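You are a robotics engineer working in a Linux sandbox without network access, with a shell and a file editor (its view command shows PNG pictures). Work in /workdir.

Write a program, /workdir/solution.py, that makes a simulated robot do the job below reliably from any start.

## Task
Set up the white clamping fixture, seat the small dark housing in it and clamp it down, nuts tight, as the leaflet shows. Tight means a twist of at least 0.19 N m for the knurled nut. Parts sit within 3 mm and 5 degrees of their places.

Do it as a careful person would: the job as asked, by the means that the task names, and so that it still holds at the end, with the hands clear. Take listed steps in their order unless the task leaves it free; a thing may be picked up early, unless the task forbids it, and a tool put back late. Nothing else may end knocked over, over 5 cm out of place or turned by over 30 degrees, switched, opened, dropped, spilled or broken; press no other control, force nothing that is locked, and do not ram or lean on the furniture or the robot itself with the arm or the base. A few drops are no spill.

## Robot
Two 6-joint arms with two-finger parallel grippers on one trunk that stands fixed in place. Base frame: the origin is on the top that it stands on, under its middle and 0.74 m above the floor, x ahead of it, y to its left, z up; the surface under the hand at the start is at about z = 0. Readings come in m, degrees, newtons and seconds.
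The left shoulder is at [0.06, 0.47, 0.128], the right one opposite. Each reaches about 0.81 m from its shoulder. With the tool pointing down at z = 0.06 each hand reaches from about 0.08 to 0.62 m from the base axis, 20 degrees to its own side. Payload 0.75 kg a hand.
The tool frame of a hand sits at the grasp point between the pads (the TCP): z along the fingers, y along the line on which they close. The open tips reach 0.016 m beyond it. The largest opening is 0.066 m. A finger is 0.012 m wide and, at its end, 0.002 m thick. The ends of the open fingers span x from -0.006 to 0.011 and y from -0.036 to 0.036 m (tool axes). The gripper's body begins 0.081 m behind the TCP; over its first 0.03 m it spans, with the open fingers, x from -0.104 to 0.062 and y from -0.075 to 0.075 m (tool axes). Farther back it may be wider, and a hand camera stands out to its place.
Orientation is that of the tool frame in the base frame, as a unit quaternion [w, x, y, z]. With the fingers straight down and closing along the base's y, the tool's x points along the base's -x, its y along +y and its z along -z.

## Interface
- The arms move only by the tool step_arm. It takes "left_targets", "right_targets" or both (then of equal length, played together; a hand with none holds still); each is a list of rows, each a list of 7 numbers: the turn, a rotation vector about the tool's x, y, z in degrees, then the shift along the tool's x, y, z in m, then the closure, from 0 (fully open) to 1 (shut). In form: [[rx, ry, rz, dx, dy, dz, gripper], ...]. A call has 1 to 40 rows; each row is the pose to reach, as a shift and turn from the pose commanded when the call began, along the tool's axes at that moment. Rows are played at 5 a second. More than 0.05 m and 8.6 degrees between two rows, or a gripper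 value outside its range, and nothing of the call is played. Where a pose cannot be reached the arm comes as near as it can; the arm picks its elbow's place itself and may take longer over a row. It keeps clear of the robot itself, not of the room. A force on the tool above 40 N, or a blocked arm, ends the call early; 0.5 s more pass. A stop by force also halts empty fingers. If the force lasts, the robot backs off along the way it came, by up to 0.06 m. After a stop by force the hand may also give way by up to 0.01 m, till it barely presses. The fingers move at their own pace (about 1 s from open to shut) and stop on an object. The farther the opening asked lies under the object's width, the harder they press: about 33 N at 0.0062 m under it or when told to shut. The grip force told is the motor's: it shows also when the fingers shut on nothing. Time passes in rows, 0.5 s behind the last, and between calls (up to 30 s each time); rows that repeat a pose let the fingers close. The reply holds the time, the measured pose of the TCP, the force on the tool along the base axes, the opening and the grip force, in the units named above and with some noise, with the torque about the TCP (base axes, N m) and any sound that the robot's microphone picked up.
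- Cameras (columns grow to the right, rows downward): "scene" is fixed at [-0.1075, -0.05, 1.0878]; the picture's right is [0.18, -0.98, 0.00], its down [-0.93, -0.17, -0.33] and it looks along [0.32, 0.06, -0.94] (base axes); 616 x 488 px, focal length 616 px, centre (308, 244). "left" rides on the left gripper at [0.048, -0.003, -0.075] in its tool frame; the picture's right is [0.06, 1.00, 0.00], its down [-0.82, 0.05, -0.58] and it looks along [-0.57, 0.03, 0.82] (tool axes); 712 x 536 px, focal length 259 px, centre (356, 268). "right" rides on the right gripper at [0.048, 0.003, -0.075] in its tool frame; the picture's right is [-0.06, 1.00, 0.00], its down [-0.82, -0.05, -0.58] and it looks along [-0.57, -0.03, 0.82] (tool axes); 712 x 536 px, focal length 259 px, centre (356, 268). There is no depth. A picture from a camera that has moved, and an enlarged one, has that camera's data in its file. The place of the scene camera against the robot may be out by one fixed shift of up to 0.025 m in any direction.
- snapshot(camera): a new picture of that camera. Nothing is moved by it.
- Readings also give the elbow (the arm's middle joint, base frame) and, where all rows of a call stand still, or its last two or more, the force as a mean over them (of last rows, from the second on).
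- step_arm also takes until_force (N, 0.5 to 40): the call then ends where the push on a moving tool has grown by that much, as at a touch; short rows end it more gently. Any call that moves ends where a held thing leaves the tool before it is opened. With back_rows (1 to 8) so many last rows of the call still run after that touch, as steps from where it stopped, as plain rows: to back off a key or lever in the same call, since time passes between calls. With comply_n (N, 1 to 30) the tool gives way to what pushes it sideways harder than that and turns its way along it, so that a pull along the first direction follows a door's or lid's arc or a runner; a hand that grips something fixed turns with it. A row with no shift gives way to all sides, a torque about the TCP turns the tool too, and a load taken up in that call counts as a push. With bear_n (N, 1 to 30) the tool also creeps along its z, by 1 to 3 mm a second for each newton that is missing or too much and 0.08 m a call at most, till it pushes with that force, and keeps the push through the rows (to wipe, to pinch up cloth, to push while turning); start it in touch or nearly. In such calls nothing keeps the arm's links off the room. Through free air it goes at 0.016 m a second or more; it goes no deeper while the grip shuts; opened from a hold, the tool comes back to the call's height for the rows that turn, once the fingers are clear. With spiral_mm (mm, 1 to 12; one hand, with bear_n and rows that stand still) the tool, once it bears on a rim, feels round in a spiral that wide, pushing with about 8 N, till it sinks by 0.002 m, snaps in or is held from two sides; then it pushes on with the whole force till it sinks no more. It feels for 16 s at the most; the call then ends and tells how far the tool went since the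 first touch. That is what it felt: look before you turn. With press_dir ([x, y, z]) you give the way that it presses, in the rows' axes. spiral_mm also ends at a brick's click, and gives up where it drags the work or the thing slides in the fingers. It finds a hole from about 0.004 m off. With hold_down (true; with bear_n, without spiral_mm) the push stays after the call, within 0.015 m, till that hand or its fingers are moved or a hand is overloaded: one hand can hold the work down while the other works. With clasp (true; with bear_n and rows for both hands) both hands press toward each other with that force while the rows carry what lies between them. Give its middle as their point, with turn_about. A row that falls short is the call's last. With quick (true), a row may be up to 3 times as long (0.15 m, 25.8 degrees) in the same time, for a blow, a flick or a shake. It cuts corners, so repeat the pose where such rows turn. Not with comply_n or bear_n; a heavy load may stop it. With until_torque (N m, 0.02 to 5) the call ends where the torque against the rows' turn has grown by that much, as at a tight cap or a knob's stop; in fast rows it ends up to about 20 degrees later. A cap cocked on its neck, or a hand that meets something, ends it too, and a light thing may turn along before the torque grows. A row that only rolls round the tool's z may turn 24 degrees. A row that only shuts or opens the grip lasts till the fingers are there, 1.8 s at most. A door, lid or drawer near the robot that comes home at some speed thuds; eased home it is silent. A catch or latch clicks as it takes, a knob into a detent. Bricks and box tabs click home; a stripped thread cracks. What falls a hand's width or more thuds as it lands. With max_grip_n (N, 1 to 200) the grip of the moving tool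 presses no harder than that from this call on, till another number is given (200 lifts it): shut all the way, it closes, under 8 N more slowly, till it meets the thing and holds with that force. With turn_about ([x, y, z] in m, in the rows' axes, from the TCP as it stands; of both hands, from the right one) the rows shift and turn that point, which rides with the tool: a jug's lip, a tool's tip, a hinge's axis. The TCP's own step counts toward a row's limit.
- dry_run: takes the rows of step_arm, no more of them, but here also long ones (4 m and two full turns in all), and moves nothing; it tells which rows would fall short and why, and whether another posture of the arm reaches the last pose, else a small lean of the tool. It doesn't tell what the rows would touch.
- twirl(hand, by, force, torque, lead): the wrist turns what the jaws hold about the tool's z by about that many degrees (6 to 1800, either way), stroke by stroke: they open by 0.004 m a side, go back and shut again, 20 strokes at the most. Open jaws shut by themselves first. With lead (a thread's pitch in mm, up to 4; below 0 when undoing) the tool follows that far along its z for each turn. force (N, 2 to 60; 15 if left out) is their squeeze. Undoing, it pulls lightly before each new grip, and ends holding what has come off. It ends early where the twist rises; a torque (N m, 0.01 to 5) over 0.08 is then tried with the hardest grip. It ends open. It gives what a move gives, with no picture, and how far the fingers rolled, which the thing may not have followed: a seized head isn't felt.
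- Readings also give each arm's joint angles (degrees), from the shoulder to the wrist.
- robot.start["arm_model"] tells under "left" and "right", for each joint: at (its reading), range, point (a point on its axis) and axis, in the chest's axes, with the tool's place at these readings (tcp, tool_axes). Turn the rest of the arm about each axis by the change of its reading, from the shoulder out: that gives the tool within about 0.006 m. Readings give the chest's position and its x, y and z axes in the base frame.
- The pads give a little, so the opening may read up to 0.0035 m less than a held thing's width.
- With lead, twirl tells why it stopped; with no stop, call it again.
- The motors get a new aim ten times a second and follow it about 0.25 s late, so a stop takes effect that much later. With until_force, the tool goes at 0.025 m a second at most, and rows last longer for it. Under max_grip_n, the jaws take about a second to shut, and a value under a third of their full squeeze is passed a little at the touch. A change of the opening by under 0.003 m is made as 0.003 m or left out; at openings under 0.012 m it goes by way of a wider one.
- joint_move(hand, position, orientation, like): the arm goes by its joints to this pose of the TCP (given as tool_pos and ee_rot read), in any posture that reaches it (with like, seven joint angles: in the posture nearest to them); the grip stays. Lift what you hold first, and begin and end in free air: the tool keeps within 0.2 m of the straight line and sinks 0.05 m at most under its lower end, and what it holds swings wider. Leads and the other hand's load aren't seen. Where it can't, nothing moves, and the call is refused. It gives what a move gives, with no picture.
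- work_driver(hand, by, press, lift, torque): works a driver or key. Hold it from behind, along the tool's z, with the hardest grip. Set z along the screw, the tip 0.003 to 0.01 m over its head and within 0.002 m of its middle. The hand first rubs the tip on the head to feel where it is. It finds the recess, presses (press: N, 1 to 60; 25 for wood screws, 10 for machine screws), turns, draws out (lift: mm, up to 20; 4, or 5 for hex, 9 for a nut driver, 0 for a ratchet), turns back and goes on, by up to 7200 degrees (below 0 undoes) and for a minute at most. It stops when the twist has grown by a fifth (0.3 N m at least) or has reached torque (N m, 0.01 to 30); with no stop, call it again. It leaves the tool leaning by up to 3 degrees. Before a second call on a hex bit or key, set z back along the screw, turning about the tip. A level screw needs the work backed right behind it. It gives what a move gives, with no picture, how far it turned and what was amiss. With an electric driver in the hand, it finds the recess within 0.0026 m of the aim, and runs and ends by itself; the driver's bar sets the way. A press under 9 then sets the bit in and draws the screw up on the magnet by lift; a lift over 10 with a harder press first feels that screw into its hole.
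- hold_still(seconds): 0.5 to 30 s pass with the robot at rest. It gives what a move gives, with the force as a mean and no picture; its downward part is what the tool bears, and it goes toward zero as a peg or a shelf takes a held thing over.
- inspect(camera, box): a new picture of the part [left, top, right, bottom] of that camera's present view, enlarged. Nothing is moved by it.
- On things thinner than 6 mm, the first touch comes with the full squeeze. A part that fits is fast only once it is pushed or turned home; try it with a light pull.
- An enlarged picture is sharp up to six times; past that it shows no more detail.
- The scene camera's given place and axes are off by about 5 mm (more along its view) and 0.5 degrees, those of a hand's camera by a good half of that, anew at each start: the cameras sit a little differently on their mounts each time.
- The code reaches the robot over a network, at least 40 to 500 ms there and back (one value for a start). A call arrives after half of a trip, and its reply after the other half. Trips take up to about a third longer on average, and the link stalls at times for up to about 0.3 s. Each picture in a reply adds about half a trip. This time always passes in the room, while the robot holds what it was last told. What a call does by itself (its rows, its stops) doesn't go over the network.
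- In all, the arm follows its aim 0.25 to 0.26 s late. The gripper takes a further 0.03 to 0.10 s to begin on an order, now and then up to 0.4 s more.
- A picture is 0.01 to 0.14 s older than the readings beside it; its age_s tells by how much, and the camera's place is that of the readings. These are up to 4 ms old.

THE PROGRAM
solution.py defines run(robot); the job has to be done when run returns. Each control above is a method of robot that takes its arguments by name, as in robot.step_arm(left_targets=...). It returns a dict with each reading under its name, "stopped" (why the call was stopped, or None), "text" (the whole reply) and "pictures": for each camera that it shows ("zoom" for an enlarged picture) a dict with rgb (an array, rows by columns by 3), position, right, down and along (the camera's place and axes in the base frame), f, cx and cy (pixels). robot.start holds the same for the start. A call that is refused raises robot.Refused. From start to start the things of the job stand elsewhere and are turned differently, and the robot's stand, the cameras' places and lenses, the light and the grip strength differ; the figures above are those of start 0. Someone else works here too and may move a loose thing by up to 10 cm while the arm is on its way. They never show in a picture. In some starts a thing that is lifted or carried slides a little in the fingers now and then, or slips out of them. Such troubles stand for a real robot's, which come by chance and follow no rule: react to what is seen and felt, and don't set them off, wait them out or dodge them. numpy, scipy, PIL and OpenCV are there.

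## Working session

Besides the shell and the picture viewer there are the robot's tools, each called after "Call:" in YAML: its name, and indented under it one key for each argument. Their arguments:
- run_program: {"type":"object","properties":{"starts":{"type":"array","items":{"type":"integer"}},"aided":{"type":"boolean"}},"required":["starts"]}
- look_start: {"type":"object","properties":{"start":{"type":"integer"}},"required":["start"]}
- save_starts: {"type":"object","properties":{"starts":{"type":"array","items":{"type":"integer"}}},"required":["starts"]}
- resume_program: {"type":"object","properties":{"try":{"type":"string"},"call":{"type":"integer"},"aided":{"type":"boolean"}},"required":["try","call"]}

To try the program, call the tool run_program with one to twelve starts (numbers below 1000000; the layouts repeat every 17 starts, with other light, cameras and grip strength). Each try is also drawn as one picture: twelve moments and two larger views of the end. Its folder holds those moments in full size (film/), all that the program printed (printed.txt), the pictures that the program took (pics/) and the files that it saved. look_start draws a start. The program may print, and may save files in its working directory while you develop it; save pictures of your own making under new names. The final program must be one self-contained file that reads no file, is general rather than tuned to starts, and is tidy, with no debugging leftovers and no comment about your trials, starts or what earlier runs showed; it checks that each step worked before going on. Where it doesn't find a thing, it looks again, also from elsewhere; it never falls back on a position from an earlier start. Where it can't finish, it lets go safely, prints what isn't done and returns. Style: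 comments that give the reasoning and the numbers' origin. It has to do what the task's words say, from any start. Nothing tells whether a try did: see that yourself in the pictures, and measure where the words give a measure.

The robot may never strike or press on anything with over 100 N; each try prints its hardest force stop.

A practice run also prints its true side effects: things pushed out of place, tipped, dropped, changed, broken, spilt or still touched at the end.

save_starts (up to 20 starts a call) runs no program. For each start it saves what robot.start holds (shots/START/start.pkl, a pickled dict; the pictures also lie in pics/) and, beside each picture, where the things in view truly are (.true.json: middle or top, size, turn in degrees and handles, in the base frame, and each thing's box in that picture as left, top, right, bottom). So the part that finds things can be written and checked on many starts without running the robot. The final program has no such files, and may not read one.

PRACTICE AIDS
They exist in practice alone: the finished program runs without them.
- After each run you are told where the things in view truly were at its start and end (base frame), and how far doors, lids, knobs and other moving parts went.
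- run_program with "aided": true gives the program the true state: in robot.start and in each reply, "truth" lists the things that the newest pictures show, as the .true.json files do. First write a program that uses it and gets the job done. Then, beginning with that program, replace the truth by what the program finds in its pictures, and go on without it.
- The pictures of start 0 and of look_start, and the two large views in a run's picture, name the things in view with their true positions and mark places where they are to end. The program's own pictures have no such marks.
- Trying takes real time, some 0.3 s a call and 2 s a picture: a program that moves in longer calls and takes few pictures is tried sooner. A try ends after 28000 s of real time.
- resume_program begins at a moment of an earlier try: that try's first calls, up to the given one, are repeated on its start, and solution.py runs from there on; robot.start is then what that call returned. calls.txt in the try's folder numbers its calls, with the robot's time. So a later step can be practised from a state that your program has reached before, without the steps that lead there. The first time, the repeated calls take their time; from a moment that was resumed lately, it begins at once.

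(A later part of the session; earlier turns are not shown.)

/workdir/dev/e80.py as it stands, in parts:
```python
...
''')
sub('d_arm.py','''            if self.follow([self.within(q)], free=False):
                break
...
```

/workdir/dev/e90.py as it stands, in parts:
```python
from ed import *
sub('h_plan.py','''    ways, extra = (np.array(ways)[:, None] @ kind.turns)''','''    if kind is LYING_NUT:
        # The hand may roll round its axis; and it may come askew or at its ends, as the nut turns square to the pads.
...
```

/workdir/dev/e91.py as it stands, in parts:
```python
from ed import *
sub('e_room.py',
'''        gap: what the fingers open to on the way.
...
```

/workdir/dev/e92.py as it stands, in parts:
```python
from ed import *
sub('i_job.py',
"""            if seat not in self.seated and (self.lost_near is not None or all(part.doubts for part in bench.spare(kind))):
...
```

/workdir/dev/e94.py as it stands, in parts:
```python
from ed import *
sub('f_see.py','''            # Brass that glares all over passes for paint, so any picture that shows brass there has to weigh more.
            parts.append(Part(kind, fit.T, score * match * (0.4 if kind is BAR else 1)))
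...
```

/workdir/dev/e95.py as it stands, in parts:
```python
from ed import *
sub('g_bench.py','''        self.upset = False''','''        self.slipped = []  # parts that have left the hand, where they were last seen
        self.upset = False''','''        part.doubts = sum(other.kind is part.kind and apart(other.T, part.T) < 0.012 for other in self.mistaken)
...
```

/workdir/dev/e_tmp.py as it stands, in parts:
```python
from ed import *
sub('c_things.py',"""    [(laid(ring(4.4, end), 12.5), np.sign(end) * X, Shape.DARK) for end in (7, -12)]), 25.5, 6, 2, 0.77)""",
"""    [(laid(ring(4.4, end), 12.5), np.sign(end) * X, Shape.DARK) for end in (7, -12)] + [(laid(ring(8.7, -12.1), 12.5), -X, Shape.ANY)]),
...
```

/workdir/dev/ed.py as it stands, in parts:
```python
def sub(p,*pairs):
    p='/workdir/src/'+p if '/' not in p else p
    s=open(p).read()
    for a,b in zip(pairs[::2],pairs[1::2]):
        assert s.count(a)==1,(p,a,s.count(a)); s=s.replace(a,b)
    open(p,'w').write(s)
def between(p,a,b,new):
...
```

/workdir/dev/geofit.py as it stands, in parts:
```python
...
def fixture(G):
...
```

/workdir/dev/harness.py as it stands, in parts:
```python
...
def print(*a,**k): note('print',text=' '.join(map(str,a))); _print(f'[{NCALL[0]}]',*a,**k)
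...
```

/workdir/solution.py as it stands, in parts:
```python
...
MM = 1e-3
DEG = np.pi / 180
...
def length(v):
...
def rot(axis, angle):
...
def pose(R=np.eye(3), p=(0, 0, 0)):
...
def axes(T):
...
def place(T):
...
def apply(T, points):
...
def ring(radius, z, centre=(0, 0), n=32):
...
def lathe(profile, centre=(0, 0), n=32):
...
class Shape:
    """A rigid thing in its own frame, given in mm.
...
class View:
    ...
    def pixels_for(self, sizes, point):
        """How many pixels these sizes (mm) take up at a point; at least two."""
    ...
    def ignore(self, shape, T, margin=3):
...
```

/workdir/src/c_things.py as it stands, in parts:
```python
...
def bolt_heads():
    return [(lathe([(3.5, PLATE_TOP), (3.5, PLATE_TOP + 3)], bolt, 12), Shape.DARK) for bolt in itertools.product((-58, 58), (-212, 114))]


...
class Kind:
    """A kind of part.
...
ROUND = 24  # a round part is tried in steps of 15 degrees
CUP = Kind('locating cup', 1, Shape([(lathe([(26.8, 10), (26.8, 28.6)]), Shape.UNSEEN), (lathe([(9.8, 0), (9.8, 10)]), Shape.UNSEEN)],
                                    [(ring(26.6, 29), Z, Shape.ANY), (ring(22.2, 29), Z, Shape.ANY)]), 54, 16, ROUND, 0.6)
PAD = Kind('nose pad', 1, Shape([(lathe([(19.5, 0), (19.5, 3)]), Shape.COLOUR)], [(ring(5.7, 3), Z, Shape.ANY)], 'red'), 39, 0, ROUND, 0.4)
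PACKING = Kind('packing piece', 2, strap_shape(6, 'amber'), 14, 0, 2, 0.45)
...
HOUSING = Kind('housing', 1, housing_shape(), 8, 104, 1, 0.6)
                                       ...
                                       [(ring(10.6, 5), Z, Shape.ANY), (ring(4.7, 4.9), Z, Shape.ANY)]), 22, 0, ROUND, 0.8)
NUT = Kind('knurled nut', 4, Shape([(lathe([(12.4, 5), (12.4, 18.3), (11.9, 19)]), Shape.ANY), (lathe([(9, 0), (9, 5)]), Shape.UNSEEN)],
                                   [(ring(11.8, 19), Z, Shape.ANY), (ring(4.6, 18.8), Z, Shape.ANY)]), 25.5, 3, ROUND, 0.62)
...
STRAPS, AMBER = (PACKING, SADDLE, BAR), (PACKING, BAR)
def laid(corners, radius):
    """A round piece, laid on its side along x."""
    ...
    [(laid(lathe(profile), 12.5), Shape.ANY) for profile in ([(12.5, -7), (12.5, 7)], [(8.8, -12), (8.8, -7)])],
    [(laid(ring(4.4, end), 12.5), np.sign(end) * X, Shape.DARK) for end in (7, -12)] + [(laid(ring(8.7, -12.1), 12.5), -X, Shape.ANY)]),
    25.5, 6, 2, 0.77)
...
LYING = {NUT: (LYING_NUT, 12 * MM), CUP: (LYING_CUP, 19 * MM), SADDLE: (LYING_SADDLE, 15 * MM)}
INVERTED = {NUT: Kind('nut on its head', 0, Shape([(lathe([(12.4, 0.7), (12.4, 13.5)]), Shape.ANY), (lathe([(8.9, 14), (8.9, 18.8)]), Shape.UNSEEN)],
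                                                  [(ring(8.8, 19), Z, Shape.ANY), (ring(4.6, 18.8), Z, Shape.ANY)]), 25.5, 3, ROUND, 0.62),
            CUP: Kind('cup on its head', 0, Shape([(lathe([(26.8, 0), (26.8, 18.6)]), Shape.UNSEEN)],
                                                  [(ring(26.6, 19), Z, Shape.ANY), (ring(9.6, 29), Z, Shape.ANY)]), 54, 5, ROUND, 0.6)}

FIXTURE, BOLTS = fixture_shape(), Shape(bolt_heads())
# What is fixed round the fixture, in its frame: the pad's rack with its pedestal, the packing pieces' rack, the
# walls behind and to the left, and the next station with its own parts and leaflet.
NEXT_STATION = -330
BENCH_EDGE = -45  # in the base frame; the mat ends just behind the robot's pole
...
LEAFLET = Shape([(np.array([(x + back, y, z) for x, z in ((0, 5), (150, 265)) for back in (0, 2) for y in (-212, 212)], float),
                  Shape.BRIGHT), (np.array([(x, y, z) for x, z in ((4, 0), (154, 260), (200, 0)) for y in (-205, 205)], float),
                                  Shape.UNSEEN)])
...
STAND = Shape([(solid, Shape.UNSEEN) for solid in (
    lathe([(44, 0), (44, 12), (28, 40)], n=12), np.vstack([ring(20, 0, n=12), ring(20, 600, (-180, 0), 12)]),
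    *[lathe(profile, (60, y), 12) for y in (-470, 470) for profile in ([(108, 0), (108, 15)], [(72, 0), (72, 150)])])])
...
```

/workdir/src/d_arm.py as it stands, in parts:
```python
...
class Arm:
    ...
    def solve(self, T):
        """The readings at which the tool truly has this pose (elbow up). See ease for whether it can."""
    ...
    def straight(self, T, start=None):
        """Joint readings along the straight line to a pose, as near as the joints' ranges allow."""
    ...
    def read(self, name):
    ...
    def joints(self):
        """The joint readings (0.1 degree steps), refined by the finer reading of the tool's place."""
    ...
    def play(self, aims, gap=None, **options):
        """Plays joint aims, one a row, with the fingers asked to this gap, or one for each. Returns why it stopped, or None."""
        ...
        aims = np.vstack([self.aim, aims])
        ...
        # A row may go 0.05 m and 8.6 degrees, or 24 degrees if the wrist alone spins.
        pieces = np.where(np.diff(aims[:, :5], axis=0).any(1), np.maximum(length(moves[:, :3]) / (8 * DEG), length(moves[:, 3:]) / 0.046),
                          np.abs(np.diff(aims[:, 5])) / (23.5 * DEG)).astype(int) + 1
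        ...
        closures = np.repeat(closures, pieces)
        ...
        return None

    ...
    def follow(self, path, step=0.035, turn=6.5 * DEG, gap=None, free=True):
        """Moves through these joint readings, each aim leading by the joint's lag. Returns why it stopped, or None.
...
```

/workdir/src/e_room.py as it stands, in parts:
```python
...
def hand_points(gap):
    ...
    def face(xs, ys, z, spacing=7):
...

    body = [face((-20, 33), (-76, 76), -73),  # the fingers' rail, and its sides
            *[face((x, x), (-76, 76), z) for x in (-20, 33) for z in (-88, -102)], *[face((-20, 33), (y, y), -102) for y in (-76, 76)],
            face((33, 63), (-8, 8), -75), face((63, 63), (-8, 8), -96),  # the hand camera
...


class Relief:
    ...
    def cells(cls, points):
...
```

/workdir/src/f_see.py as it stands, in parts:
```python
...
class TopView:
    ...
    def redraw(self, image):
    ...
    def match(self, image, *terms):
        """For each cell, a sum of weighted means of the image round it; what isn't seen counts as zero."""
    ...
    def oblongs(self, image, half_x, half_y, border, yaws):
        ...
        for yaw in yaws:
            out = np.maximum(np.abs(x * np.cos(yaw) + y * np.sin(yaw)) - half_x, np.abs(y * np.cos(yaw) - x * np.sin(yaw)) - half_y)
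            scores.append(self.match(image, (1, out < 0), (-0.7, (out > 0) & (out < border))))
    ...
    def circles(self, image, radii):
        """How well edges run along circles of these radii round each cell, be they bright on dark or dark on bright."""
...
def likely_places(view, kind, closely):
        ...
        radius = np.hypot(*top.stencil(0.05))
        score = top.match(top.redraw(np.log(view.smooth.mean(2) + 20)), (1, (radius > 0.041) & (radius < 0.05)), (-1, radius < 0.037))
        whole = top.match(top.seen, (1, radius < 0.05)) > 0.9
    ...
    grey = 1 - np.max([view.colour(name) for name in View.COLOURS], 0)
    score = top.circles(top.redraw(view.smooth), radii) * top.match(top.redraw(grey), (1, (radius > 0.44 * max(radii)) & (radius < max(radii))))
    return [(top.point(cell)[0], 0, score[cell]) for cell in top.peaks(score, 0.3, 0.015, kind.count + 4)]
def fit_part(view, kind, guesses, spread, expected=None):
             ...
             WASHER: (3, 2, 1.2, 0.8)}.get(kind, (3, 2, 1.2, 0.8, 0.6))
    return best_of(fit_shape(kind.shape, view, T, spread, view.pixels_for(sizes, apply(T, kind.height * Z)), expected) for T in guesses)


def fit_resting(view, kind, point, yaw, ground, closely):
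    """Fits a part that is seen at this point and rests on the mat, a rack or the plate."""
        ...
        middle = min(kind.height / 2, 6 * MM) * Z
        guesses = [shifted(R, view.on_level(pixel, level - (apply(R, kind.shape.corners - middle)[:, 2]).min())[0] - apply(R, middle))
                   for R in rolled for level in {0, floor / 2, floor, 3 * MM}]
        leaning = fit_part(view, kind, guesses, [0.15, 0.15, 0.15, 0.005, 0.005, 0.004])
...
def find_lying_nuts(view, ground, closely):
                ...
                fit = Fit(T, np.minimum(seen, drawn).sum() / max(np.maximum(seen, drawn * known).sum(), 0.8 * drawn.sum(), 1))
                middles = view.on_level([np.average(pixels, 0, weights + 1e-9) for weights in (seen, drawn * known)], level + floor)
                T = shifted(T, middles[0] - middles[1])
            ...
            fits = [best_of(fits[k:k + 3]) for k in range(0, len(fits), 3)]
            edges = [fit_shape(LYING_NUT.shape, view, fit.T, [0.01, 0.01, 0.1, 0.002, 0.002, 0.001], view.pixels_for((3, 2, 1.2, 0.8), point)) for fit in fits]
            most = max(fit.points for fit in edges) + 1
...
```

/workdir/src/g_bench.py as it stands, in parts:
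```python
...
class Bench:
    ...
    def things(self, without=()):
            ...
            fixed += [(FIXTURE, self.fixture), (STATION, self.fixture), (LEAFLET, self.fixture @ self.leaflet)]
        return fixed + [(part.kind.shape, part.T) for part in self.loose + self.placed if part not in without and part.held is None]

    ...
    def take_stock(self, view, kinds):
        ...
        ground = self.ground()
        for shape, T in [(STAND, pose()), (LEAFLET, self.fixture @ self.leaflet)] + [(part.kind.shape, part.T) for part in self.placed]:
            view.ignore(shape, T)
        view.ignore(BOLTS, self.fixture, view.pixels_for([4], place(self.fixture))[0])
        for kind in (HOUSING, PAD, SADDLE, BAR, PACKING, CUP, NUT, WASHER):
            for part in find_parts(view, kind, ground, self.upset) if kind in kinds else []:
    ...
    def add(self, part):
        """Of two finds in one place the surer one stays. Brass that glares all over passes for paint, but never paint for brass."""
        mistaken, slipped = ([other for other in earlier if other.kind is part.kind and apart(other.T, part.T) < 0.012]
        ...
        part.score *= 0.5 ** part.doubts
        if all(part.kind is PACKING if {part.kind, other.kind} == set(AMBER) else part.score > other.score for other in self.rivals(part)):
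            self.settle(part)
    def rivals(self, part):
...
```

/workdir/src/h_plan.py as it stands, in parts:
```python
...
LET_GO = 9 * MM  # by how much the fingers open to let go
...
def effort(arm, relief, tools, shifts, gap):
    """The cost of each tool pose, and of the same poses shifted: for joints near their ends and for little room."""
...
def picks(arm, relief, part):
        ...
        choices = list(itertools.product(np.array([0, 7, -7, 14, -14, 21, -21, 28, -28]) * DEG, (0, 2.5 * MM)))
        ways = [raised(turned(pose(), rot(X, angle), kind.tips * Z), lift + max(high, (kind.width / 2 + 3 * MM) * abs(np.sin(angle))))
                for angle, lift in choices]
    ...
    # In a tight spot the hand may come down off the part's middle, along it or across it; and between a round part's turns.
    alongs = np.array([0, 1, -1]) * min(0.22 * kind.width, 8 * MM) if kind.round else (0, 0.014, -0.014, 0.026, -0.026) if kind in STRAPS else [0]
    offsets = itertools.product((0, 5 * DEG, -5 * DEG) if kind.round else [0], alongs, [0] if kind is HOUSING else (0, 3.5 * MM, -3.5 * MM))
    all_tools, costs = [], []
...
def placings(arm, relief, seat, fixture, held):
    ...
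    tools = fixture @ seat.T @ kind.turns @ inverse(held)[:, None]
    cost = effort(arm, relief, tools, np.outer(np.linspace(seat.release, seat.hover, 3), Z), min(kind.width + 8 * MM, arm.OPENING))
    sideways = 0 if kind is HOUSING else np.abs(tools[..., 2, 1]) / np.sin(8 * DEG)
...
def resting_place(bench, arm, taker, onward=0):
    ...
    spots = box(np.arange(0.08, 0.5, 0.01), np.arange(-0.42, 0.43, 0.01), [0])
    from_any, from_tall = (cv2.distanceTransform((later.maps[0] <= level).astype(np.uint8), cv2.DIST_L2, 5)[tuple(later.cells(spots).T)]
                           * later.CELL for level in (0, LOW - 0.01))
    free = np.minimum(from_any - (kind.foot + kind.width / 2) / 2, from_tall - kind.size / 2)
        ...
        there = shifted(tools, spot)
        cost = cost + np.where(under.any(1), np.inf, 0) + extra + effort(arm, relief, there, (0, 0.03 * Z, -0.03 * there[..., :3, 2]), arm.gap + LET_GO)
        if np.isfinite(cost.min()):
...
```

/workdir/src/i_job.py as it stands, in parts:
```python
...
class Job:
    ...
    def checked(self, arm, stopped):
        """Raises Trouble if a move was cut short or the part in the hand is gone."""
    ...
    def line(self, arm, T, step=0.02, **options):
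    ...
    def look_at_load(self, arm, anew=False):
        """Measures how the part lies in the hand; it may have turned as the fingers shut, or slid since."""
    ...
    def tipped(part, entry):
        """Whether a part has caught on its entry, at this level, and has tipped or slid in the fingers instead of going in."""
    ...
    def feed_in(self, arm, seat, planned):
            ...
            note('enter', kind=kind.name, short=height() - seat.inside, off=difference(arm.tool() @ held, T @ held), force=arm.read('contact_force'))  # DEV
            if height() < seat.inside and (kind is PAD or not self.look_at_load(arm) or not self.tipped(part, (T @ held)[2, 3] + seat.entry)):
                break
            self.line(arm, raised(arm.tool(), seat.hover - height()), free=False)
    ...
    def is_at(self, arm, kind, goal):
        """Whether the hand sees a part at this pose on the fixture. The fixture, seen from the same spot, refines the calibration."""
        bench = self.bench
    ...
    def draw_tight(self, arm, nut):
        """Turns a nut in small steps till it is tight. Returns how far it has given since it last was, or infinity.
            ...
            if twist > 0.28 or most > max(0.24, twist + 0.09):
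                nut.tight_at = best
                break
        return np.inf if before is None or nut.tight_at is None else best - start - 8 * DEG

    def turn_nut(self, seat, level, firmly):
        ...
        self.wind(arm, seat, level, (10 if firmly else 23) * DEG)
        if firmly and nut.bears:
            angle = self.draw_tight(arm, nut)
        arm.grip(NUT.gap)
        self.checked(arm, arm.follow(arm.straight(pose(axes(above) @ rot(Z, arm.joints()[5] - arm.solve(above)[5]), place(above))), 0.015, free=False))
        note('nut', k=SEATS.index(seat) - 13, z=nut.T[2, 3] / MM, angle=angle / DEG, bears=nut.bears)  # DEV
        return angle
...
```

```bash
cd /workdir/dev; cp ../solution.py /tmp/before.py; cat > e96.py <<'E'
import glob
# pure re-wrapping: (text at which a new line begins, indent of that line)
W={
'c_things.py':[(" for bolt in itertools.product((-58, 58)",12),
 (" (lathe([(9.8, 0), (9.8, 10)]), Shape.UNSEEN)],",37),
 (" [(ring(5.7, 3), Z, Shape.ANY)], 'red')",32),
 (" (lathe([(9, 0), (9, 5)]), Shape.UNSEEN)],",36),
 (" + [(laid(ring(8.7, -12.1), 12.5), -X, Shape.ANY)]),",4)],
'd_arm.py':[(" np.maximum(length(moves[:, :3]) / (8 * DEG)",26)],
'e_room.py':[(" *[face((-20, 33), (y, y), -102) for y in (-76, 76)],",12)],
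'f_see.py':[(" np.abs(y * np.cos(yaw) - x * np.sin(yaw)) - half_y)",29),
 (" (1, (radius > 0.041) & (radius < 0.05)), (-1, radius < 0.037))",26),
 (" for T in guesses)\n\n\ndef fit_resting",19),
 (" for weights in (seen, drawn * known)], level + floor)",41),
 (" view.pixels_for((3, 2, 1.2, 0.8), point)) for fit in fits]",31)],
'g_bench.py':[(" if part not in without and part.held is None]",24),
 (" for other in self.rivals(part)):",15)],
'h_plan.py':[(" lift + max(high, (kind.width / 2 + 3 * MM)",23),
 (" [0] if kind is HOUSING else (0, 3.5 * MM, -3.5 * MM))",32),
 (" min(kind.width + 8 * MM, arm.OPENING))",18)],
}
for f,ws in W.items():
    p='/workdir/src/'+f; s=open(p).read()
    for a,n in ws:
        assert s.count(a)==1,(f,a,s.count(a)); s=s.replace(a,'\n'+' '*n+a[1:])
    open(p,'w').write(s)
from ed import *
between('c_things.py',"INVERTED = {NUT","FIXTURE, BOLTS","""INVERTED = {
    NUT: Kind('nut on its head', 0, Shape(
        [(lathe([(12.4, 0.7), (12.4, 13.5)]), Shape.ANY), (lathe([(8.9, 14), (8.9, 18.8)]), Shape.UNSEEN)],
        [(ring(8.8, 19), Z, Shape.ANY), (ring(4.6, 18.8), Z, Shape.ANY)]), 25.5, 3, ROUND, 0.62),
    CUP: Kind('cup on its head', 0, Shape(
        [(lathe([(26.8, 0), (26.8, 18.6)]), Shape.UNSEEN)],
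        [(ring(26.6, 19), Z, Shape.ANY), (ring(9.6, 29), Z, Shape.ANY)]), 54, 5, ROUND, 0.6)}

""")
sub('f_see.py',"    score = top.circles(top.redraw(view.smooth), radii) * top.match(top.redraw(grey), (1, (radius > 0.44 * max(radii)) & (radius < max(radii))))",
"    score = (top.circles(top.redraw(view.smooth), radii)\n             * top.match(top.redraw(grey), (1, (radius > 0.44 * max(radii)) & (radius < max(radii)))))",
"- apply(R, middle))\n                   for R in rolled","\n                           - apply(R, middle)) for R in rolled")
s=open('/workdir/src/f_see.py').read().replace(' \n','\n'); open('/workdir/src/f_see.py','w').write(s)
sub('h_plan.py',"    alongs = np.array([0, 1, -1]) * min(0.22 * kind.width, 8 * MM) if kind.round else (0, 0.014, -0.014, 0.026, -0.026) if kind in STRAPS else [0]",
"    alongs = (np.array([0, 1, -1]) * min(0.22 * kind.width, 8 * MM) if kind.round\n              else (0, 0.014, -0.014, 0.026, -0.026) if kind in STRAPS else [0])",
"5)[tuple(later.cells(spots).T)]\n                           * later.CELL for","5)\n                           [tuple(later.cells(spots).T)] * later.CELL for",
"        cost = cost + np.where(under.any(1), np.inf, 0) + extra + effort(arm, relief, there, (0, 0.03 * Z, -0.03 * there[..., :3, 2]), arm.gap + LET_GO)",
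"        cost = (cost + np.where(under.any(1), np.inf, 0) + extra\n                + effort(arm, relief, there, (0, 0.03 * Z, -0.03 * there[..., :3, 2]), arm.gap + LET_GO))")
sub('i_job.py',"not self.look_at_load(arm) or not self.tipped(","not self.look_at_load(arm)\n                                           or not self.tipped(")
sub('g_bench.py',"(LEAFLET, self.fixture @ self.leaflet)] + [(part.kind.shape, part.T) for part in self.placed]:","(LEAFLET, self.fixture @ self.leaflet)] + [\n                (part.kind.shape, part.T) for part in self.placed]:")
E
python e96.py; cd ..; dev/final.sh; python - <<'E'
import ast
print('same code:',ast.dump(ast.parse(open('/tmp/before.py').read()))==ast.dump(ast.parse(open('/workdir/solution.py').read())))
E
cd dev; python - <<'E'
from ed import *
sub('g_bench.py','''        """Of two finds in one place the surer one stays. Brass that glares all over passes for paint, but never paint for brass."""''',
'''        """Of two finds in one place the surer one stays. Glaring brass passes for paint, but never paint for brass."""''',
"""        for shape, T in [(STAND, pose()), (LEAFLET, self.fixture @ self.leaflet)] + [
                (part.kind.shape, part.T) for part in self.placed]:
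            view.ignore(shape, T)
""","""        view.ignore(STAND, pose())
        view.ignore(LEAFLET, self.fixture @ self.leaflet)
        for part in self.placed:
            view.ignore(part.kind.shape, part.T)
""")
sub('i_job.py','''        """Whether the hand sees a part at this pose on the fixture. The fixture, seen from the same spot, refines the calibration."""''',
'''        """Whether the hand sees a part at this pose on the fixture. The same look refines the calibration."""''',
"""        self.checked(arm, arm.follow(arm.straight(pose(axes(above) @ rot(Z, arm.joints()[5] - arm.solve(above)[5]), place(above))), 0.015, free=False))
""","""        self.line(arm, above @ pose(rot(Z, arm.joints()[5] - arm.solve(above)[5])), 0.015, free=False)
""",
"""                nut.tight_at = best
                break
""","""                nut.tight_at = best
                break
        nut.bears = most > 0.12  # a free nut reads under 0.06
""",
"""        if firmly and nut.bears:
            angle = self.draw_tight(arm, nut)
""","""        # The joints' friction alone can set off a stop on torque, so a nut counts as bearing only once its twist is felt.
        if firmly and nut.bears:
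            angle = self.draw_tight(arm, nut)
        else:
            nut.bears = False
""")
E
cd ..; dev/final.sh; python dev/lint.py; awk 'length>130' solution.py; sed -n '/    def wind/,/    def recover/p' solution.py; sed -n 1,45p solution.py
```

```text
  2222  15924 120841 solution.py
same code: True
  2227  15948 120972 solution.py
long lines 0 130
    def window(self, point, width):
        """The box to enlarge so that this width round a point is seen; the pictures stay sharp up to six times."""
        (middle,), (depth,) = self.project(point)
        half = np.array(self.size) / 2 * np.clip(width * self.f / max(depth, 0.03) / self.size[1], 1 / 6, 1)
        middle = np.clip(middle, half, self.size - half)
        return [*(middle - half), *(middle + half)]

    def on_level(self, pixels, z):
        """Where the lines of sight through the pixels meet the level z."""
        flat = (np.atleast_2d(pixels) - self.centre) / self.f
        rays = np.c_[flat, np.ones(len(flat))] @ self.T[:3, :3].T
        return self.eye + rays * (z - self.eye[2]) / np.minimum(rays[:, 2:], -1e-3)

    def shows(self, pixels):
        inside = np.all((pixels > 3) & (pixels < np.array(self.size) - 4), axis=1)
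        column, row = np.round(pixels[inside]).astype(int).T
        inside[inside] = self.blind[row, column] == 0
        return inside

    def ignore(self, shape, T, margin=3):
        self.blind |= cv2.dilate(shape.silhouette(self, T), np.ones((2 * int(margin) + 1,) * 2, np.uint8))

    def find_edges(self, pixels, normals, contrasts, colour, reach):
        """For each point, the offset along its normal of the best fitting edge, and its quality (0 to 1)."""
        steps = np.arange(-reach - 2.5, reach + 2.51, 0.5)
        along = np.c_[-normals[:, 1], normals[:, 0]]
        lines = pixels[:, None] + steps[None, :, None] * normals[:, None]

        def profile(image):
            return sum(cv2.remap(image, (lines + k * along[:, None]).astype(np.float32), None, cv2.INTER_LINEAR,
                                 borderMode=cv2.BORDER_REPLICATE) for k in (-1, 0, 1)) / 3

        values = profile(self.smooth)
        change = values[:, 4:-2] - values[:, 2:-4]
        slope = np.linalg.norm(change, axis=2)
        inner = slope[:, 1:-1]
        falls = change.sum(2)[:, 1:-1] < 0
        kind = contrasts[:, None]
        # A slope of 20 grey levels a pixel is well above the grain; stronger edges count little more.
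        quality = inner / (inner + 10) * np.where(kind == Shape.BRIGHT, falls, np.where(kind == Shape.DARK, ~falls, 1))
        if colour:
            own = profile(self.colour(colour))
            fits = np.where(kind == Shape.COLOUR, own[:, :-8] - own[:, 8:], 1)
            quality = quality * np.clip(0.25 + 1.5 * fits, 0.1, 1)
        quality = quality * ((inner > slope[:, :-2]) & (inner >= slope[:, 2:]))
        offsets = steps[4:-4]
        best = (quality * np.exp(-0.3 * (offsets / reach) ** 2)).argmax(1)
        rows = np.arange(len(pixels))
        before, peak, after = (slope[rows, best + k] for k in range(3))
        fine = np.clip(0.5 * (before - after) / np.minimum(before - 2 * peak + after, -1e-6), -1, 1)
        return offsets[best] + 0.5 * fine, quality[rows, best]


class Fit:
    """A fitted pose, the share of the outline that the pictures confirm, and the pose's information matrix."""

    def __init__(self, T, support=0.0, points=0, information=None):
        self.T, self.support, self.points, self.information = T, support, points, information


def best_of(fits):
    return max(fits, key=lambda fit: fit.support)


def fit_shape(shape, view, guess, spread, reaches, expected=None):
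    """Moves the shape till its edges lie on those of the picture.

    spread: how far turn (rad) and shift (m) may differ from the expected pose, axis by axis, or a covariance.
    reaches: how many pixels to search to either side, round by round.
    By the light, a chamfer shows as part of a thing or of its surroundings. So each closed line may also swell
    or shrink by some 0.3 mm, which would otherwise be taken for a change of distance.
    """
    T = guess
    expected = guess if expected is None else expected
    spread = np.asarray(spread, float)
    swell = np.zeros(len(shape.solids) + len(shape.rims))
    stiffness = np.eye(6 + len(swell)) / (0.1 * MM) ** 2
    stiffness[:6, :6] = np.linalg.inv(spread) if spread.ndim == 2 else np.diag(spread ** -2.0)
    for reach in reaches:
        points, pixels, normals, contrasts, lines = shape.edge_points(view, T, 4)
        if len(points) < 10:
            return Fit(T)
        points = apply(T, points)
        local = (points - view.eye) @ view.T[:3, :3]
        scale = view.f / local[:, 2:]
        pull = np.c_[normals, -(normals * local[:, :2]).sum(1) / local[:, 2]] * scale @ view.T[:3, :3].T
        J = np.c_[np.cross(points - T[:3, 3], pull), pull, np.eye(len(swell))[lines] * scale]
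        offsets, quality = view.find_edges(pixels + normals * scale * swell[lines, None], normals, contrasts, shape.colour, reach)
        back, change = np.r_[difference(expected, T), -swell], np.zeros(J.shape[1])
        for k in range(7):
            weight = quality ** 2 / (1 + ((offsets - J @ change) / max(reach * 0.7 ** k, reach / 4, 0.6)) ** 2) ** 2
            # Neighbouring points share their errors, so each counts as a measurement good to about a pixel.
            information = J.T @ (J * weight[:, None])
            change = np.linalg.solve(information + stiffness, J.T @ (weight * offsets) + stiffness @ back)
        T, swell = nudged(T, change[:6]), np.clip(swell + change[6:], -0.5 * MM, 0.5 * MM)
    confirmed = (quality > 0.3) & (np.abs(offsets - J @ change) < max(1.0, reach / 2))
    shared = information[:6, 6:] @ np.linalg.solve((information + stiffness)[6:, 6:], information[6:, :6])
    return Fit(T, confirmed.mean(), len(offsets), information[:6, :6] - shared)


# ---------------------------------------------------------------- the things of the job
# All sizes are in mm and were measured in enlarged pictures of the parts. A part's frame sits in the
# middle of its underside, with x along its length; the fixture's sits on the bench between the studs.

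STUDS = [(x, y) for y in (78, -78) for x in (29, -29)]
STUD_TOP, PLATE_TOP, BLOCK_TOP = 173, 20, 89
CUP_HOLE = (-8, -8.3)
NOSE = (5.5, -8.2)
TIP = np.array([3.5, 0, 16]) * MM  # midway between the fingertips, in the tool's frame


def bolt_heads():
    return [(lathe([(3.5, PLATE_TOP), (3.5, PLATE_TOP + 3)], bolt, 12), Shape.DARK)
            for bolt in itertools.product((-58, 58), (-212, 114))]


def fixture_shape():
    solids = [(slab(70, 175, 8, (0, PLATE_TOP - 0.6), (0, -49)), Shape.UNSEEN)]
    solids += bolt_heads()
    solids += [(box((-40, 40), (y - 9, y + 9), (PLATE_TOP, BLOCK_TOP)), Shape.ANY) for y in (-78, 78)]
    for stud in STUDS:
        solids += [(lathe([(3.8, BLOCK_TOP), (3.8, 155.5)], stud, 16), Shape.ANY),
                   (lathe([(4, 155), (4, 170.5), (3, STUD_TOP)], stud, 16), Shape.ANY)]
    return Shape(solids, [(rounded_box(70, 175, 8, PLATE_TOP, (0, -49)), Z, Shape.BRIGHT),
                          (ring(10.1, PLATE_TOP - 0.6, CUP_HOLE), Z, Shape.DARK),
                          (ring(20.8, PLATE_TOP - 0.6, (-5.3, -168.6)), Z, Shape.DARK)])


def strap_shape(thickness, colour, *extra):
    """A 78 x 14 mm strap with two stud holes; seen from either face."""
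    holes = [(ring(4.9, z, (x, 0)), side, Shape.ANY) for x in (-29, 29) for z, side in ((thickness, Z), (0, -Z))]
    return Shape([(slab(38.75, 6.75, 2, (0, thickness)), Shape.COLOUR), *extra], holes, colour)


def saddle_shape():
    horn = np.array([(x, y, z) for x, z in ((0, 6), (18, 24), (21, 24), (21, 6)) for y in (-7, 7)], float)
    return strap_shape(6, 'blue', (horn, Shape.COLOUR), (horn * (-1, 1, 1), Shape.COLOUR))


FLANGE = np.array([(-21.5, 50.8), (-5.5, 50.8), (1.5, 49.2), (36.5, 32.6), (40.3, 29), (45.2, 18.5), (46.3, 13),
                   (46.3, -14), (44.8, -19.5), (40, -29.5), (36.8, -32.3), (2, -50), (-3, -51), (-21, -51),
                   (-25.5, -49.7), (-44.2, -30.5), (-49.3, -18.5), (-50.7, -12), (-50.7, 11), (-49.2, 17.5),
                   (-42.8, 32), (-39.8, 36), (-26.5, 49)])
OPENING = np.array([(-18, 43), (-6, 43), (-1.5, 41.8), (31.5, 26.3), (34.3, 23.5), (37.3, 16.8), (38.2, 12),
                    (38.2, -12.5), (37.2, -17), (34.6, -23), (32, -25.5), (0, -42), (-4, -43.1), (-18.5, -43.1),
                    (-22, -42), (-37, -26), (-41.6, -17), (-42.8, -11), (-42.8, 11), (-41.8, 15.5), (-36.5, 27),
                    (-34, 30.3), (-22, 41.8)])


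def housing_shape():
    """Black on the whole, so only the bright machined flange and its two lugs count as edges."""
    long_lug = np.array([(-50.7, -7.5), (-60, -7.3), (-70, -3.3), (-72.2, 0), (-70, 3.2), (-60, 7.1), (-50.7, 7.4)])
    short_lug = np.array([(46.3, 7.5), (55.7, 7.4), (61.6, 5.3), (63.6, 0), (61.6, -5.1), (55.7, -7.1), (46.3, -7.4)])
    outline = np.vstack([FLANGE[:7], short_lug, FLANGE[7:18], long_lug, FLANGE[18:]])
    bowl = np.vstack([at_level(FLANGE, 119.6), at_level(0.95 * FLANGE, 85), ring(24, 45, NOSE, 12)])
    tubes = lathe([(19, -84), (19, 84)], n=12)[:, [2, 1, 0]] + (0, 0, 100)
    solids = [bowl, tubes, lathe([(20, 0), (22, 45)], NOSE, 12)]
    return Shape([(solid, Shape.UNSEEN) for solid in solids],
                 [(at_level(outline, 120), Z, Shape.BRIGHT), (at_level(OPENING, 120), Z, Shape.DARK)])


def finger_shape(gap):
    """Both fingers in the tool frame: a wedge that thins to the tip, and the bow at its root."""
    wedge = np.array([(8.5, 0, 16), (-1.5, 0, 16), (8.5, 1.5, 16), (-1.5, 1.5, 16),
                      (21.7, 4.3, -41), (22.5, 17.6, -40), (-18.9, 2.5, -58), (-18.9, 22, -58)])
    bow = np.array([(x, y, z) for x, z in ((22, -41), (27.5, -46), (28.5, -53), (26, -80), (-20, -80), (-20, -56))
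                    for y in (2.5, 28)])
    return Shape([((solid + (0, gap / MM / 2, 0)) * (1, side, 1), contrast)
                  for solid, contrast in ((wedge, Shape.DARK), (bow, Shape.UNSEEN)) for side in (1, -1)])


LOW = 0.045  # the housing's bowl spreads out above this height; all other parts are lower


class Kind:
    """A kind of part.

    width: across the grip. tips: height of the fingertips over its underside. symmetry: how many turns about
    its upright axis look alike. sure: the share of its outline that a picture has to confirm.
    """

    def __init__(self, name, count, shape, width, tips, symmetry, sure):
        self.name, self.count, self.shape, self.sure = name, count, shape, sure
        self.width, self.tips = width * MM, tips * MM
        self.gap = min(self.width + (22 if symmetry == 1 else 14) * MM, 0.066)  # of the fingers on their way down
        self.size = 2 * length(shape.corners[:, :2]).max()
        self.foot = length(shape.corners[shape.corners[:, 2] <= LOW, :2]).max()
        self.height = shape.corners[:, 2].max()
        self.round = symmetry > 2
        self.turns = pose(rot(Z, np.arange(symmetry) * 2 * np.pi / symmetry))


ROUND = 24  # a round part is tried in steps of 15 degrees
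CUP = Kind('locating cup', 1, Shape([(lathe([(26.8, 10), (26.8, 28.6)]), Shape.UNSEEN),
                                     (lathe([(9.8, 0), (9.8, 10)]), Shape.UNSEEN)],
                                    [(ring(26.6, 29), Z, Shape.ANY), (ring(22.2, 29), Z, Shape.ANY)]), 54, 16, ROUND, 0.6)
PAD = Kind('nose pad', 1, Shape([(lathe([(19.5, 0), (19.5, 3)]), Shape.COLOUR)],
                                [(ring(5.7, 3), Z, Shape.ANY)], 'red'), 39, 0, ROUND, 0.4)
PACKING = Kind('packing piece', 2, strap_shape(6, 'amber'), 14, 0, 2, 0.45)
SADDLE = Kind('vee saddle', 2, saddle_shape(), 14, 0, 2, 0.45)
HOUSING = Kind('housing', 1, housing_shape(), 8, 104, 1, 0.6)
BAR = Kind('clamp bar', 2, strap_shape(12, 'amber'), 14, 4.5, 2, 0.45)
WASHER = Kind('thick washer', 4, Shape([(lathe([(11, 0), (11, 4.5), (10.5, 5)]), Shape.UNSEEN)],
                                       [(ring(10.6, 5), Z, Shape.ANY), (ring(4.7, 4.9), Z, Shape.ANY)]), 22, 0, ROUND, 0.8)
NUT = Kind('knurled nut', 4, Shape([(lathe([(12.4, 5), (12.4, 18.3), (11.9, 19)]), Shape.ANY),
                                    (lathe([(9, 0), (9, 5)]), Shape.UNSEEN)],
                                   [(ring(11.8, 19), Z, Shape.ANY), (ring(4.6, 18.8), Z, Shape.ANY)]), 25.5, 3, ROUND, 0.62)
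KINDS = CUP, PAD, PACKING, SADDLE, HOUSING, BAR, WASHER, NUT
STRAPS, AMBER = (PACKING, SADDLE, BAR), (PACKING, BAR)


def laid(corners, radius):
    """A round piece, laid on its side along x."""
    return corners[:, ::-1] + (0, 0, radius)


# A part that has toppled is gripped like a kind of its own: a nut by its knurl, a saddle across its horns. For one on
# its side, that kind's x points to the part's top, and its z goes through the part's axis at the height given.
KNURL = Shape([(laid(lathe([(12.5, -7), (12.5, 7)]), 12.5), Shape.ANY)])
LYING_NUT = Kind('nut on its side', 0, Shape(
    [(laid(lathe(profile), 12.5), Shape.ANY) for profile in ([(12.5, -7), (12.5, 7)], [(8.8, -12), (8.8, -7)])],
    [(laid(ring(4.4, end), 12.5), np.sign(end) * X, Shape.DARK) for end in (7, -12)]
    + [(laid(ring(8.7, -12.1), 12.5), -X, Shape.ANY)]),
    25.5, 6, 2, 0.77)
LYING_CUP = Kind('cup on its side', 0, Shape(
    [(laid(lathe(profile), 27), Shape.ANY) for profile in ([(26.8, -9), (26.8, 9.5)], [(9.8, -19), (9.8, -9)])],
    [(laid(ring(22.2, 10), 27), X, Shape.ANY)]), 54, 21, 2, 0.6)
LYING_SADDLE = Kind('saddle on its side', 0, Shape([(box((-15, 9), (-39, 39), (0, 14)), Shape.UNSEEN)]), 42, 2, 2, 1)
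LYING = {NUT: (LYING_NUT, 12 * MM), CUP: (LYING_CUP, 19 * MM), SADDLE: (LYING_SADDLE, 15 * MM)}
INVERTED = {
    NUT: Kind('nut on its head', 0, Shape(
        [(lathe([(12.4, 0.7), (12.4, 13.5)]), Shape.ANY), (lathe([(8.9, 14), (8.9, 18.8)]), Shape.UNSEEN)],
        [(ring(8.8, 19), Z, Shape.ANY), (ring(4.6, 18.8), Z, Shape.ANY)]), 25.5, 3, ROUND, 0.62),
    CUP: Kind('cup on its head', 0, Shape(
        [(lathe([(26.8, 0), (26.8, 18.6)]), Shape.UNSEEN)],
        [(ring(26.6, 19), Z, Shape.ANY), (ring(9.6, 29), Z, Shape.ANY)]), 54, 5, ROUND, 0.6)}

FIXTURE, BOLTS = fixture_shape(), Shape(bolt_heads())
# What is fixed round the fixture, in its frame: the pad's rack with its pedestal, the packing pieces' rack, the
# walls behind and to the left, and the next station with its own parts and leaflet.
NEXT_STATION = -330
BENCH_EDGE = -45  # in the base frame; the mat ends just behind the robot's pole
STATION = Shape([(solid, Shape.UNSEEN) for solid in (
    box((45, 115), (157, 289), (0, 12)), lathe([(15, 0), (15, 22)], (80, 257), 12), box((-45, 0), (172, 262), (0, 8)),
    box((365, 500), (-1200, 1100), (0, 900)), box((-700, 500), (995, 1100), (0, 900)),
    box((-48, 72), (-390, -335), (0, 65)), box((-150, 60), (-1200, -420), (0, 60)), box((60, 160), (-1200, -435), (0, 130)),
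    np.array([(x, y, z) for x, z in ((140, 0), (290, 270), (365, 0)) for y in (-1200, -455)], float))])
# The leaflet is an A3 board that leans back by 30 degrees on a stand; its frame sits in the middle of its foot.
LEAFLET = Shape([(np.array([(x + back, y, z) for x, z in ((0, 5), (150, 265)) for back in (0, 2) for y in (-212, 212)], float),
                  Shape.BRIGHT), (np.array([(x, y, z) for x, z in ((4, 0), (154, 260), (200, 0)) for y in (-205, 205)], float),
< truncated lines 255-1633 >
..."""
        arm.part, part.T, part.held = None, arm.tool() @ part.held, None
        arm.grip(HOUSING.gap if part.kind is HOUSING else min(arm.gap + LET_GO, arm.OPENING))
        self.line(arm, shifted(arm.tool(), away), free=False)

    def put_down(self, arm, taker, onward=0):
        part = arm.part
        for _ in range(3):
            T, held = resting_place(self.bench, arm, taker, onward), part.held
            self.travel(arm, raised(T, 0.025))
            self.look_at_load(arm)
            # The hand has room to make up for a little turn in the fingers; a bigger one calls for a new plan.
            if length(difference(part.held, held)[:3]) < 8 * DEG:
                T = T @ held @ inverse(part.held)
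                break
        T = raised(T, -apply(T, lowest_points(arm))[:, 2].min())
        self.line(arm, raised(T, 0.008), 0.01)
        # From a rolled hand it would slide down the lower finger and tumble, so it is pressed on the mat first.
        self.come_down(arm, apply(T, TIP)[2] - 6 * MM * abs(T[2, 1]))
        self.let_go(arm, part, -0.03 * T[:3, 2])  # along the fingers: one of them may be under the part
        part.T = on_mat(part.T) if tilt(part.T) < 60 * DEG else part.T
        part.handed_over_by, part.failed_grips = None if taker is arm else arm, []

    def aim_at(self, arm, seat, fixture):
        """The tool pose, nearest to the present one, that has the held part in its seat."""
        part, goal = arm.part, fixture @ seat.T
        turn = wrap(heading(arm.tool() @ part.held) - heading(goal), 2 * np.pi / len(seat.kind.turns))
        yaw = heading(arm.tool() @ part.held) - heading(goal) - (0 if seat.kind.round else turn)
        return goal @ pose(rot(Z, yaw)) @ inverse(part.held)

    def line_up(self, arm, seat, planned):
        """From the hover, brings the part to just over its entry. Returns the tool's pose for the seated part.

        Part and fixture are measured by the same camera from the same spot, so that the arm's errors cancel.
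        """
        bench, part = self.bench, arm.part
        self.look_at_load(arm)
        view = bench.look(arm)
        view.ignore(part.kind.shape, part.T)
        fit = bench.fit_fixture(view)
        fixture = fit.T if fit.support > 0.5 else bench.fixture
        T = self.aim_at(arm, seat, fixture)
        room = Relief(bench.things()).room(arm, arm.solve(raised(T, np.array([seat.release, seat.entry]))), arm.gap)
        if length(difference(T, planned)[:2]) > (12 if room.min() > 0 else 2) * DEG:
            raise Trouble(f'the {part.kind.name} has turned in the fingers')
        if apart(T, arm.tool()) > 4 * MM:
            self.line(arm, raised(T, seat.hover))
        self.line(arm, raised(T, seat.entry + 4 * MM), 0.008)
        if part.kind is HOUSING:
            self.look_at_load(arm)
            T = self.aim_at(arm, seat, fixture)
        return T

    @staticmethod
    def tipped(part, entry):
        """Whether a part has caught on its entry, at this level, and has tipped or slid in the fingers instead of going in."""
        if part.kind in STRAPS and apply(part.T, box((-29, 29), [0], [0]) * MM)[:, 2].max() > entry - 3 * MM:
            return True
        return tilt(part.T) > (20 if part.kind.round else 10) * DEG  # the tilt of a round part is hard to measure

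    def feed_in(self, arm, seat, planned):
        """Takes the part from the hover down to where it is let go."""
        part, kind = arm.part, seat.kind
        for attempt in range(6):
            T = self.line_up(arm, seat, planned)
            held = part.held

            def height():
                return (arm.tool() @ held)[2, 3] - (T @ held)[2, 3]

            # Later tries feel round the place, in case the pictures are misread in the same way each time.
            arm.trim(shifted(T, (attempt > 1) * 1.2 * MM * rot(Z, 1.6 * attempt) @ X), place(held), 0.5 * MM)
            # The arm is soft, about 1 N a mm: a part that is caught on the entry is pressed gently, and stays high.
            depth = max(seat.entry - 8 * MM, seat.release)
            self.checked(arm, arm.lower(place(held), (T @ held)[2, 3] + depth, 3 * MM))
            if height() < seat.inside and (kind is PAD or not self.look_at_load(arm)
                                           or not self.tipped(part, (T @ held)[2, 3] + seat.entry)):
                break
            self.line(arm, raised(arm.tool(), seat.hover - height()), free=False)
        else:
            raise Trouble(f'the {kind.name} does not go in')
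        part.held = held
        if depth > seat.release + 0.1 * MM:
            self.line(arm, raised(T, seat.release), 0.012, free=False)

    def insert(self, arm, seat, planned):
        part = arm.part
        self.travel(arm, raised(planned, seat.hover))
        try:
            self.feed_in(arm, seat, planned)
        except Slip:
            # It may well have fallen into its seat.
            self.bench.loose.append(part)
        clear = planned[2, 3] + min(seat.hover, seat.entry + 0.02) + 0.01
        self.let_go(arm, part, max(clear - arm.tool()[2, 3], 0.005) * Z)
        self.bench.loose.remove(part)
        self.lost_near = place(part.T) * (1, 1, 0)  # till it is seen
        self.confirm(seat, arm)
        if seat not in self.seated:
            raise Trouble(f'the {seat.kind.name} is not in its place')

    def is_at(self, arm, kind, goal):
        """Whether the hand sees a part at this pose on the fixture. The same look refines the calibration."""
        bench = self.bench
        arm.grip(arm.OPENING)
        view = bench.look(arm)
        fit = bench.fit_fixture(view)
        if fit.support > 0.6 and fit.points > 100:
            bench.sight(arm, view, fit)
            bench.calibrate()
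        goal = bench.fixture @ goal
        view = bench.look(arm, apply(goal, kind.height * Z), min(1.15 * kind.size + 0.02, 0.17))
        if kind is PAD:
            # Down in the cup its edge is in the shade, but its colour shows.
            share = np.average(view.colour('red'), weights=kind.shape.silhouette(view, goal) * (1 - view.blind) + 1e-6)
            return share > 0.2
        fit = fit_part(view, kind, [goal], [0.05, 0.05, 0.03, 0.001, 0.001, 0.004])
        # The edges round a bare stud bear out up to half of a ring, but next to nothing of a coloured strap.
        return fit.support > (0.63 if kind.round else 0.5)

    def confirm(self, seat, arm=None):
        """Books a seat as filled if a picture shows that: from where this arm is, or else from another side."""
        bench, kind = self.bench, seat.kind
        goal = raised(seat.T, THREAD_START - seat.T[2, 3]) if kind is NUT else seat.T
        part = Part(kind, bench.fixture @ goal)
        bench.placed.append(part)  # for the hands to keep clear of, till it is known
        try:
            if arm is None or not self.is_at(arm, kind, goal):
                arm, T = viewpoint(bench, apply(part.T, kind.height * Z), max(0.05, 0.2 - part.T[2, 3]), arm and arm.tool())
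                if arm is None:
                    return
                self.travel(arm, T, arm.OPENING)
                if not self.is_at(arm, kind, goal):
                    return
            self.seated[seat], self.lost_near = part, None
        finally:
            if seat not in self.seated:
                bench.placed.remove(part)

    def look_into_seats(self, kind):
        """A part that was lost over the fixture may have fallen into a seat. The hand goes on a little after a slip."""
        for seat in SEATS:
            if (self.lost_near is not None and seat.kind is kind and seat not in self.seated
                    and length((place(self.bench.fixture @ seat.T) - self.lost_near)[:2]) < 0.07):
                self.confirm(seat)

    def fill(self, seat):
        """Brings one part to its seat, by way of the mat if no single grip does for both ends."""
        bench, kind = self.bench, seat.kind
        for _ in range(7):
            self.look_into_seats(kind)
            if seat in self.seated:
                return
            if self.lost_near is not None or all(part.doubts for part in bench.spare(kind)):
                self.search([kind])
            arm, part, onward, seater, later = choose(bench, seat)
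            self.pick(arm, part, onward)
            T, cost = cheapest(*placings(arm, Relief(bench.things()), seat, bench.fixture, part.held[None]))
            if cost <= later.min() + RELAY + 0.5:
                return self.insert(arm, seat, T)
            self.put_down(arm, seater, later)
        raise Trouble(f'no grip of the {kind.name} suits its place')

    def clear_the_way(self):
        for arm, part in hemmed_in(self.bench):
            self.pick(arm, part, np.zeros(len(grips(part.kind))))
            self.put_down(arm, arm)

    # -- nuts

    def wind(self, arm, seat, level, step):
        """Turns a nut down to this level, by this angle a row, or till it begins to bear.

        The wrist alone turns, stroke by stroke, while the nut slides down between the pads. (The robot's own twirl
        lets this soft arm sink with every stroke.) The turns, counted from the thread's start, tell the nut's
        height better than a picture from above.
        """
        nut, end = self.seated[seat], 160 * DEG
        while nut.T[2, 3] > level + 0.05 * MM and not nut.bears:
            self.checked(arm, arm.play([arm.aim] + [arm.spun(-end)] * 3, [NUT.gap] * 3 + [0]))
            if arm.gap < NUT.width / 2 and nut.T[2, 3] > THREAD_START - THREAD_LEAD:
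                self.bench.placed.remove(self.seated.pop(seat))
                self.lost_near = place(nut.T) * (1, 1, 0)
                raise Trouble('the nut has come off its stud')
            self.check_nut_grip(arm)
            stroke = min(2 * np.pi * (nut.T[2, 3] - level) / THREAD_LEAD, 2 * end)
            stopped = arm.play(np.linspace(arm.aim, arm.spun(stroke - end), 2 + int(stroke / step))[1:], until_torque=0.18)
            nut.T = raised(nut.T, -THREAD_LEAD * (arm.joints()[5] + end) / (2 * np.pi))
            nut.bears = 'torque' in (stopped or '') and nut.T[2, 3] < seat.T[2, 3] + 4 * MM
            self.checked(arm, None if nut.bears else stopped)

    def check_nut_grip(self, arm):
        if abs(arm.gap - NUT.width) > 5 * MM:
            raise Trouble(f'the fingers shut to {arm.gap / MM:.0f} mm on a nut')

    def draw_tight(self, arm, nut):
        """Turns a nut in small steps till it is tight. Returns how far it has given since it last was, or infinity.

        A stop on torque comes so late that the fingers would roll off a tight nut; so the twist is read at rest.
        The knurl grips best with the fingers turned as they were the last time.
        """
        before, nut.tight_at = nut.tight_at, None
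        start = -50 * DEG if before is None else wrap(before, np.pi) - 8 * DEG
        self.checked(arm, arm.play([arm.aim, arm.spun(start - 10 * DEG), arm.spun(start), arm.spun(start)], NUT.gap))
        friction = arm.twist
        self.checked(arm, arm.grip(0))
        self.check_nut_grip(arm)
        most, best = 0, start
        for spin in np.arange(start + 4 * DEG, min(start + 100 * DEG, 164 * DEG), 4 * DEG):
            self.checked(arm, arm.play([arm.spun(spin)] * 2))
            twist = arm.twist - friction
            most, best = max((most, best), (twist, spin))
            # 0.19 N m are asked for, and the reading is good to some 0.03. Where the twist falls again, the pads slip.
            if twist > 0.28 or most > max(0.24, twist + 0.09):
                nut.tight_at = best
                break
        nut.bears = most > 0.12  # a free nut reads under 0.06
        return np.inf if before is None or nut.tight_at is None else best - start - 8 * DEG

    def turn_nut(self, seat, level, firmly):
        """Turns a nut down to this level; firmly: and draws it tight if it bears. Returns how far it gave then."""
        nut, angle = self.seated[seat], np.inf
        arm, T = round_stud(self.bench, nut, THREAD_START - MM, self.bench.arms)
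        _, above = round_stud(self.bench, nut, THREAD_START + NUT.height + 8 * MM, [arm])
        self.travel(arm, above, NUT.gap)
        arm.trim(above, TIP * Z, 1.2 * MM)
        self.line(arm, T, 0.008)
        arm.trim(T, 0.008 * Z, 0.7 * MM)
        self.wind(arm, seat, level, (10 if firmly else 23) * DEG)
        # The joints' friction alone can set off a stop on torque, so a nut counts as bearing only once its twist is felt.
        if firmly and nut.bears:
            angle = self.draw_tight(arm, nut)
        else:
            nut.bears = False
        arm.grip(NUT.gap)
        self.line(arm, above @ pose(rot(Z, arm.joints()[5] - arm.solve(above)[5])), 0.015, free=False)
        return angle

    def screw_on(self, seat):
        """Puts a nut on and runs it down to just over its washer."""
        self.fill(seat)
        self.turn_nut(seat, seat.T[2, 3] + MM, False)

    def tighten(self):
        """The bars rock on the housing, and the housing on its soft pad. So the nuts are drawn down crosswise,
        a millimetre a round, till none of them gives any more."""
        seats = [SEATS[k] for k in (-4, -1, -3, -2)]
        while self.rounds < 9:
            given = [self.turn_nut(seat, seat.T[2, 3] - self.rounds * MM, True) for seat in seats]
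            self.rounds += 1
            if max(given) < 14 * DEG:
                return
        raise Trouble('the nuts do not get tight')

    # -- the whole job

    def recover(self):
"""Sets up the clamping fixture, seats the housing in it and clamps it down, in the leaflet's order.

The arms are soft and their readings are some degrees off, while the holes leave a millimetre of play. So each arm
first calibrates itself by looking at the fixture. Things are found by fitting their outlines to the pictures, and
each part is measured anew before the grip, in the hand, at its entry and in its seat. A part that slips or is moved
is searched for again, and stood up if it has toppled. The nuts are drawn down crosswise till their twist says tight.
"""
import collections
import functools
import itertools

import cv2
import numpy as np
from scipy.optimize import least_squares
from scipy.spatial import ConvexHull

MM = 1e-3
DEG = np.pi / 180
X, Y, Z = np.eye(3)


class Trouble(Exception):
    """A step did not work out; the caller decides whether to try it again."""


class Slip(Trouble):
    """The part has fallen out of the hand."""


# ---------------------------------------------------------------- geometry
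# Poses are 4 x 4 matrices. These helpers also take whole stacks of them.

def length(v):
    return np.linalg.norm(v, axis=-1)


def unit(v):
    return np.asarray(v, float) / np.maximum(length(v), 1e-12)[..., None]


def wrap(angle, period=2 * np.pi):
    return (angle + period / 2) % period - period / 2


def rot(axis, angle):
```

```bash
cd /workdir; cp solution.py old/final_040.py; cp -r src old/src_040; grep -n "open(\|pickle\|truth\|note(" solution.py
```

```text
(no output)
```

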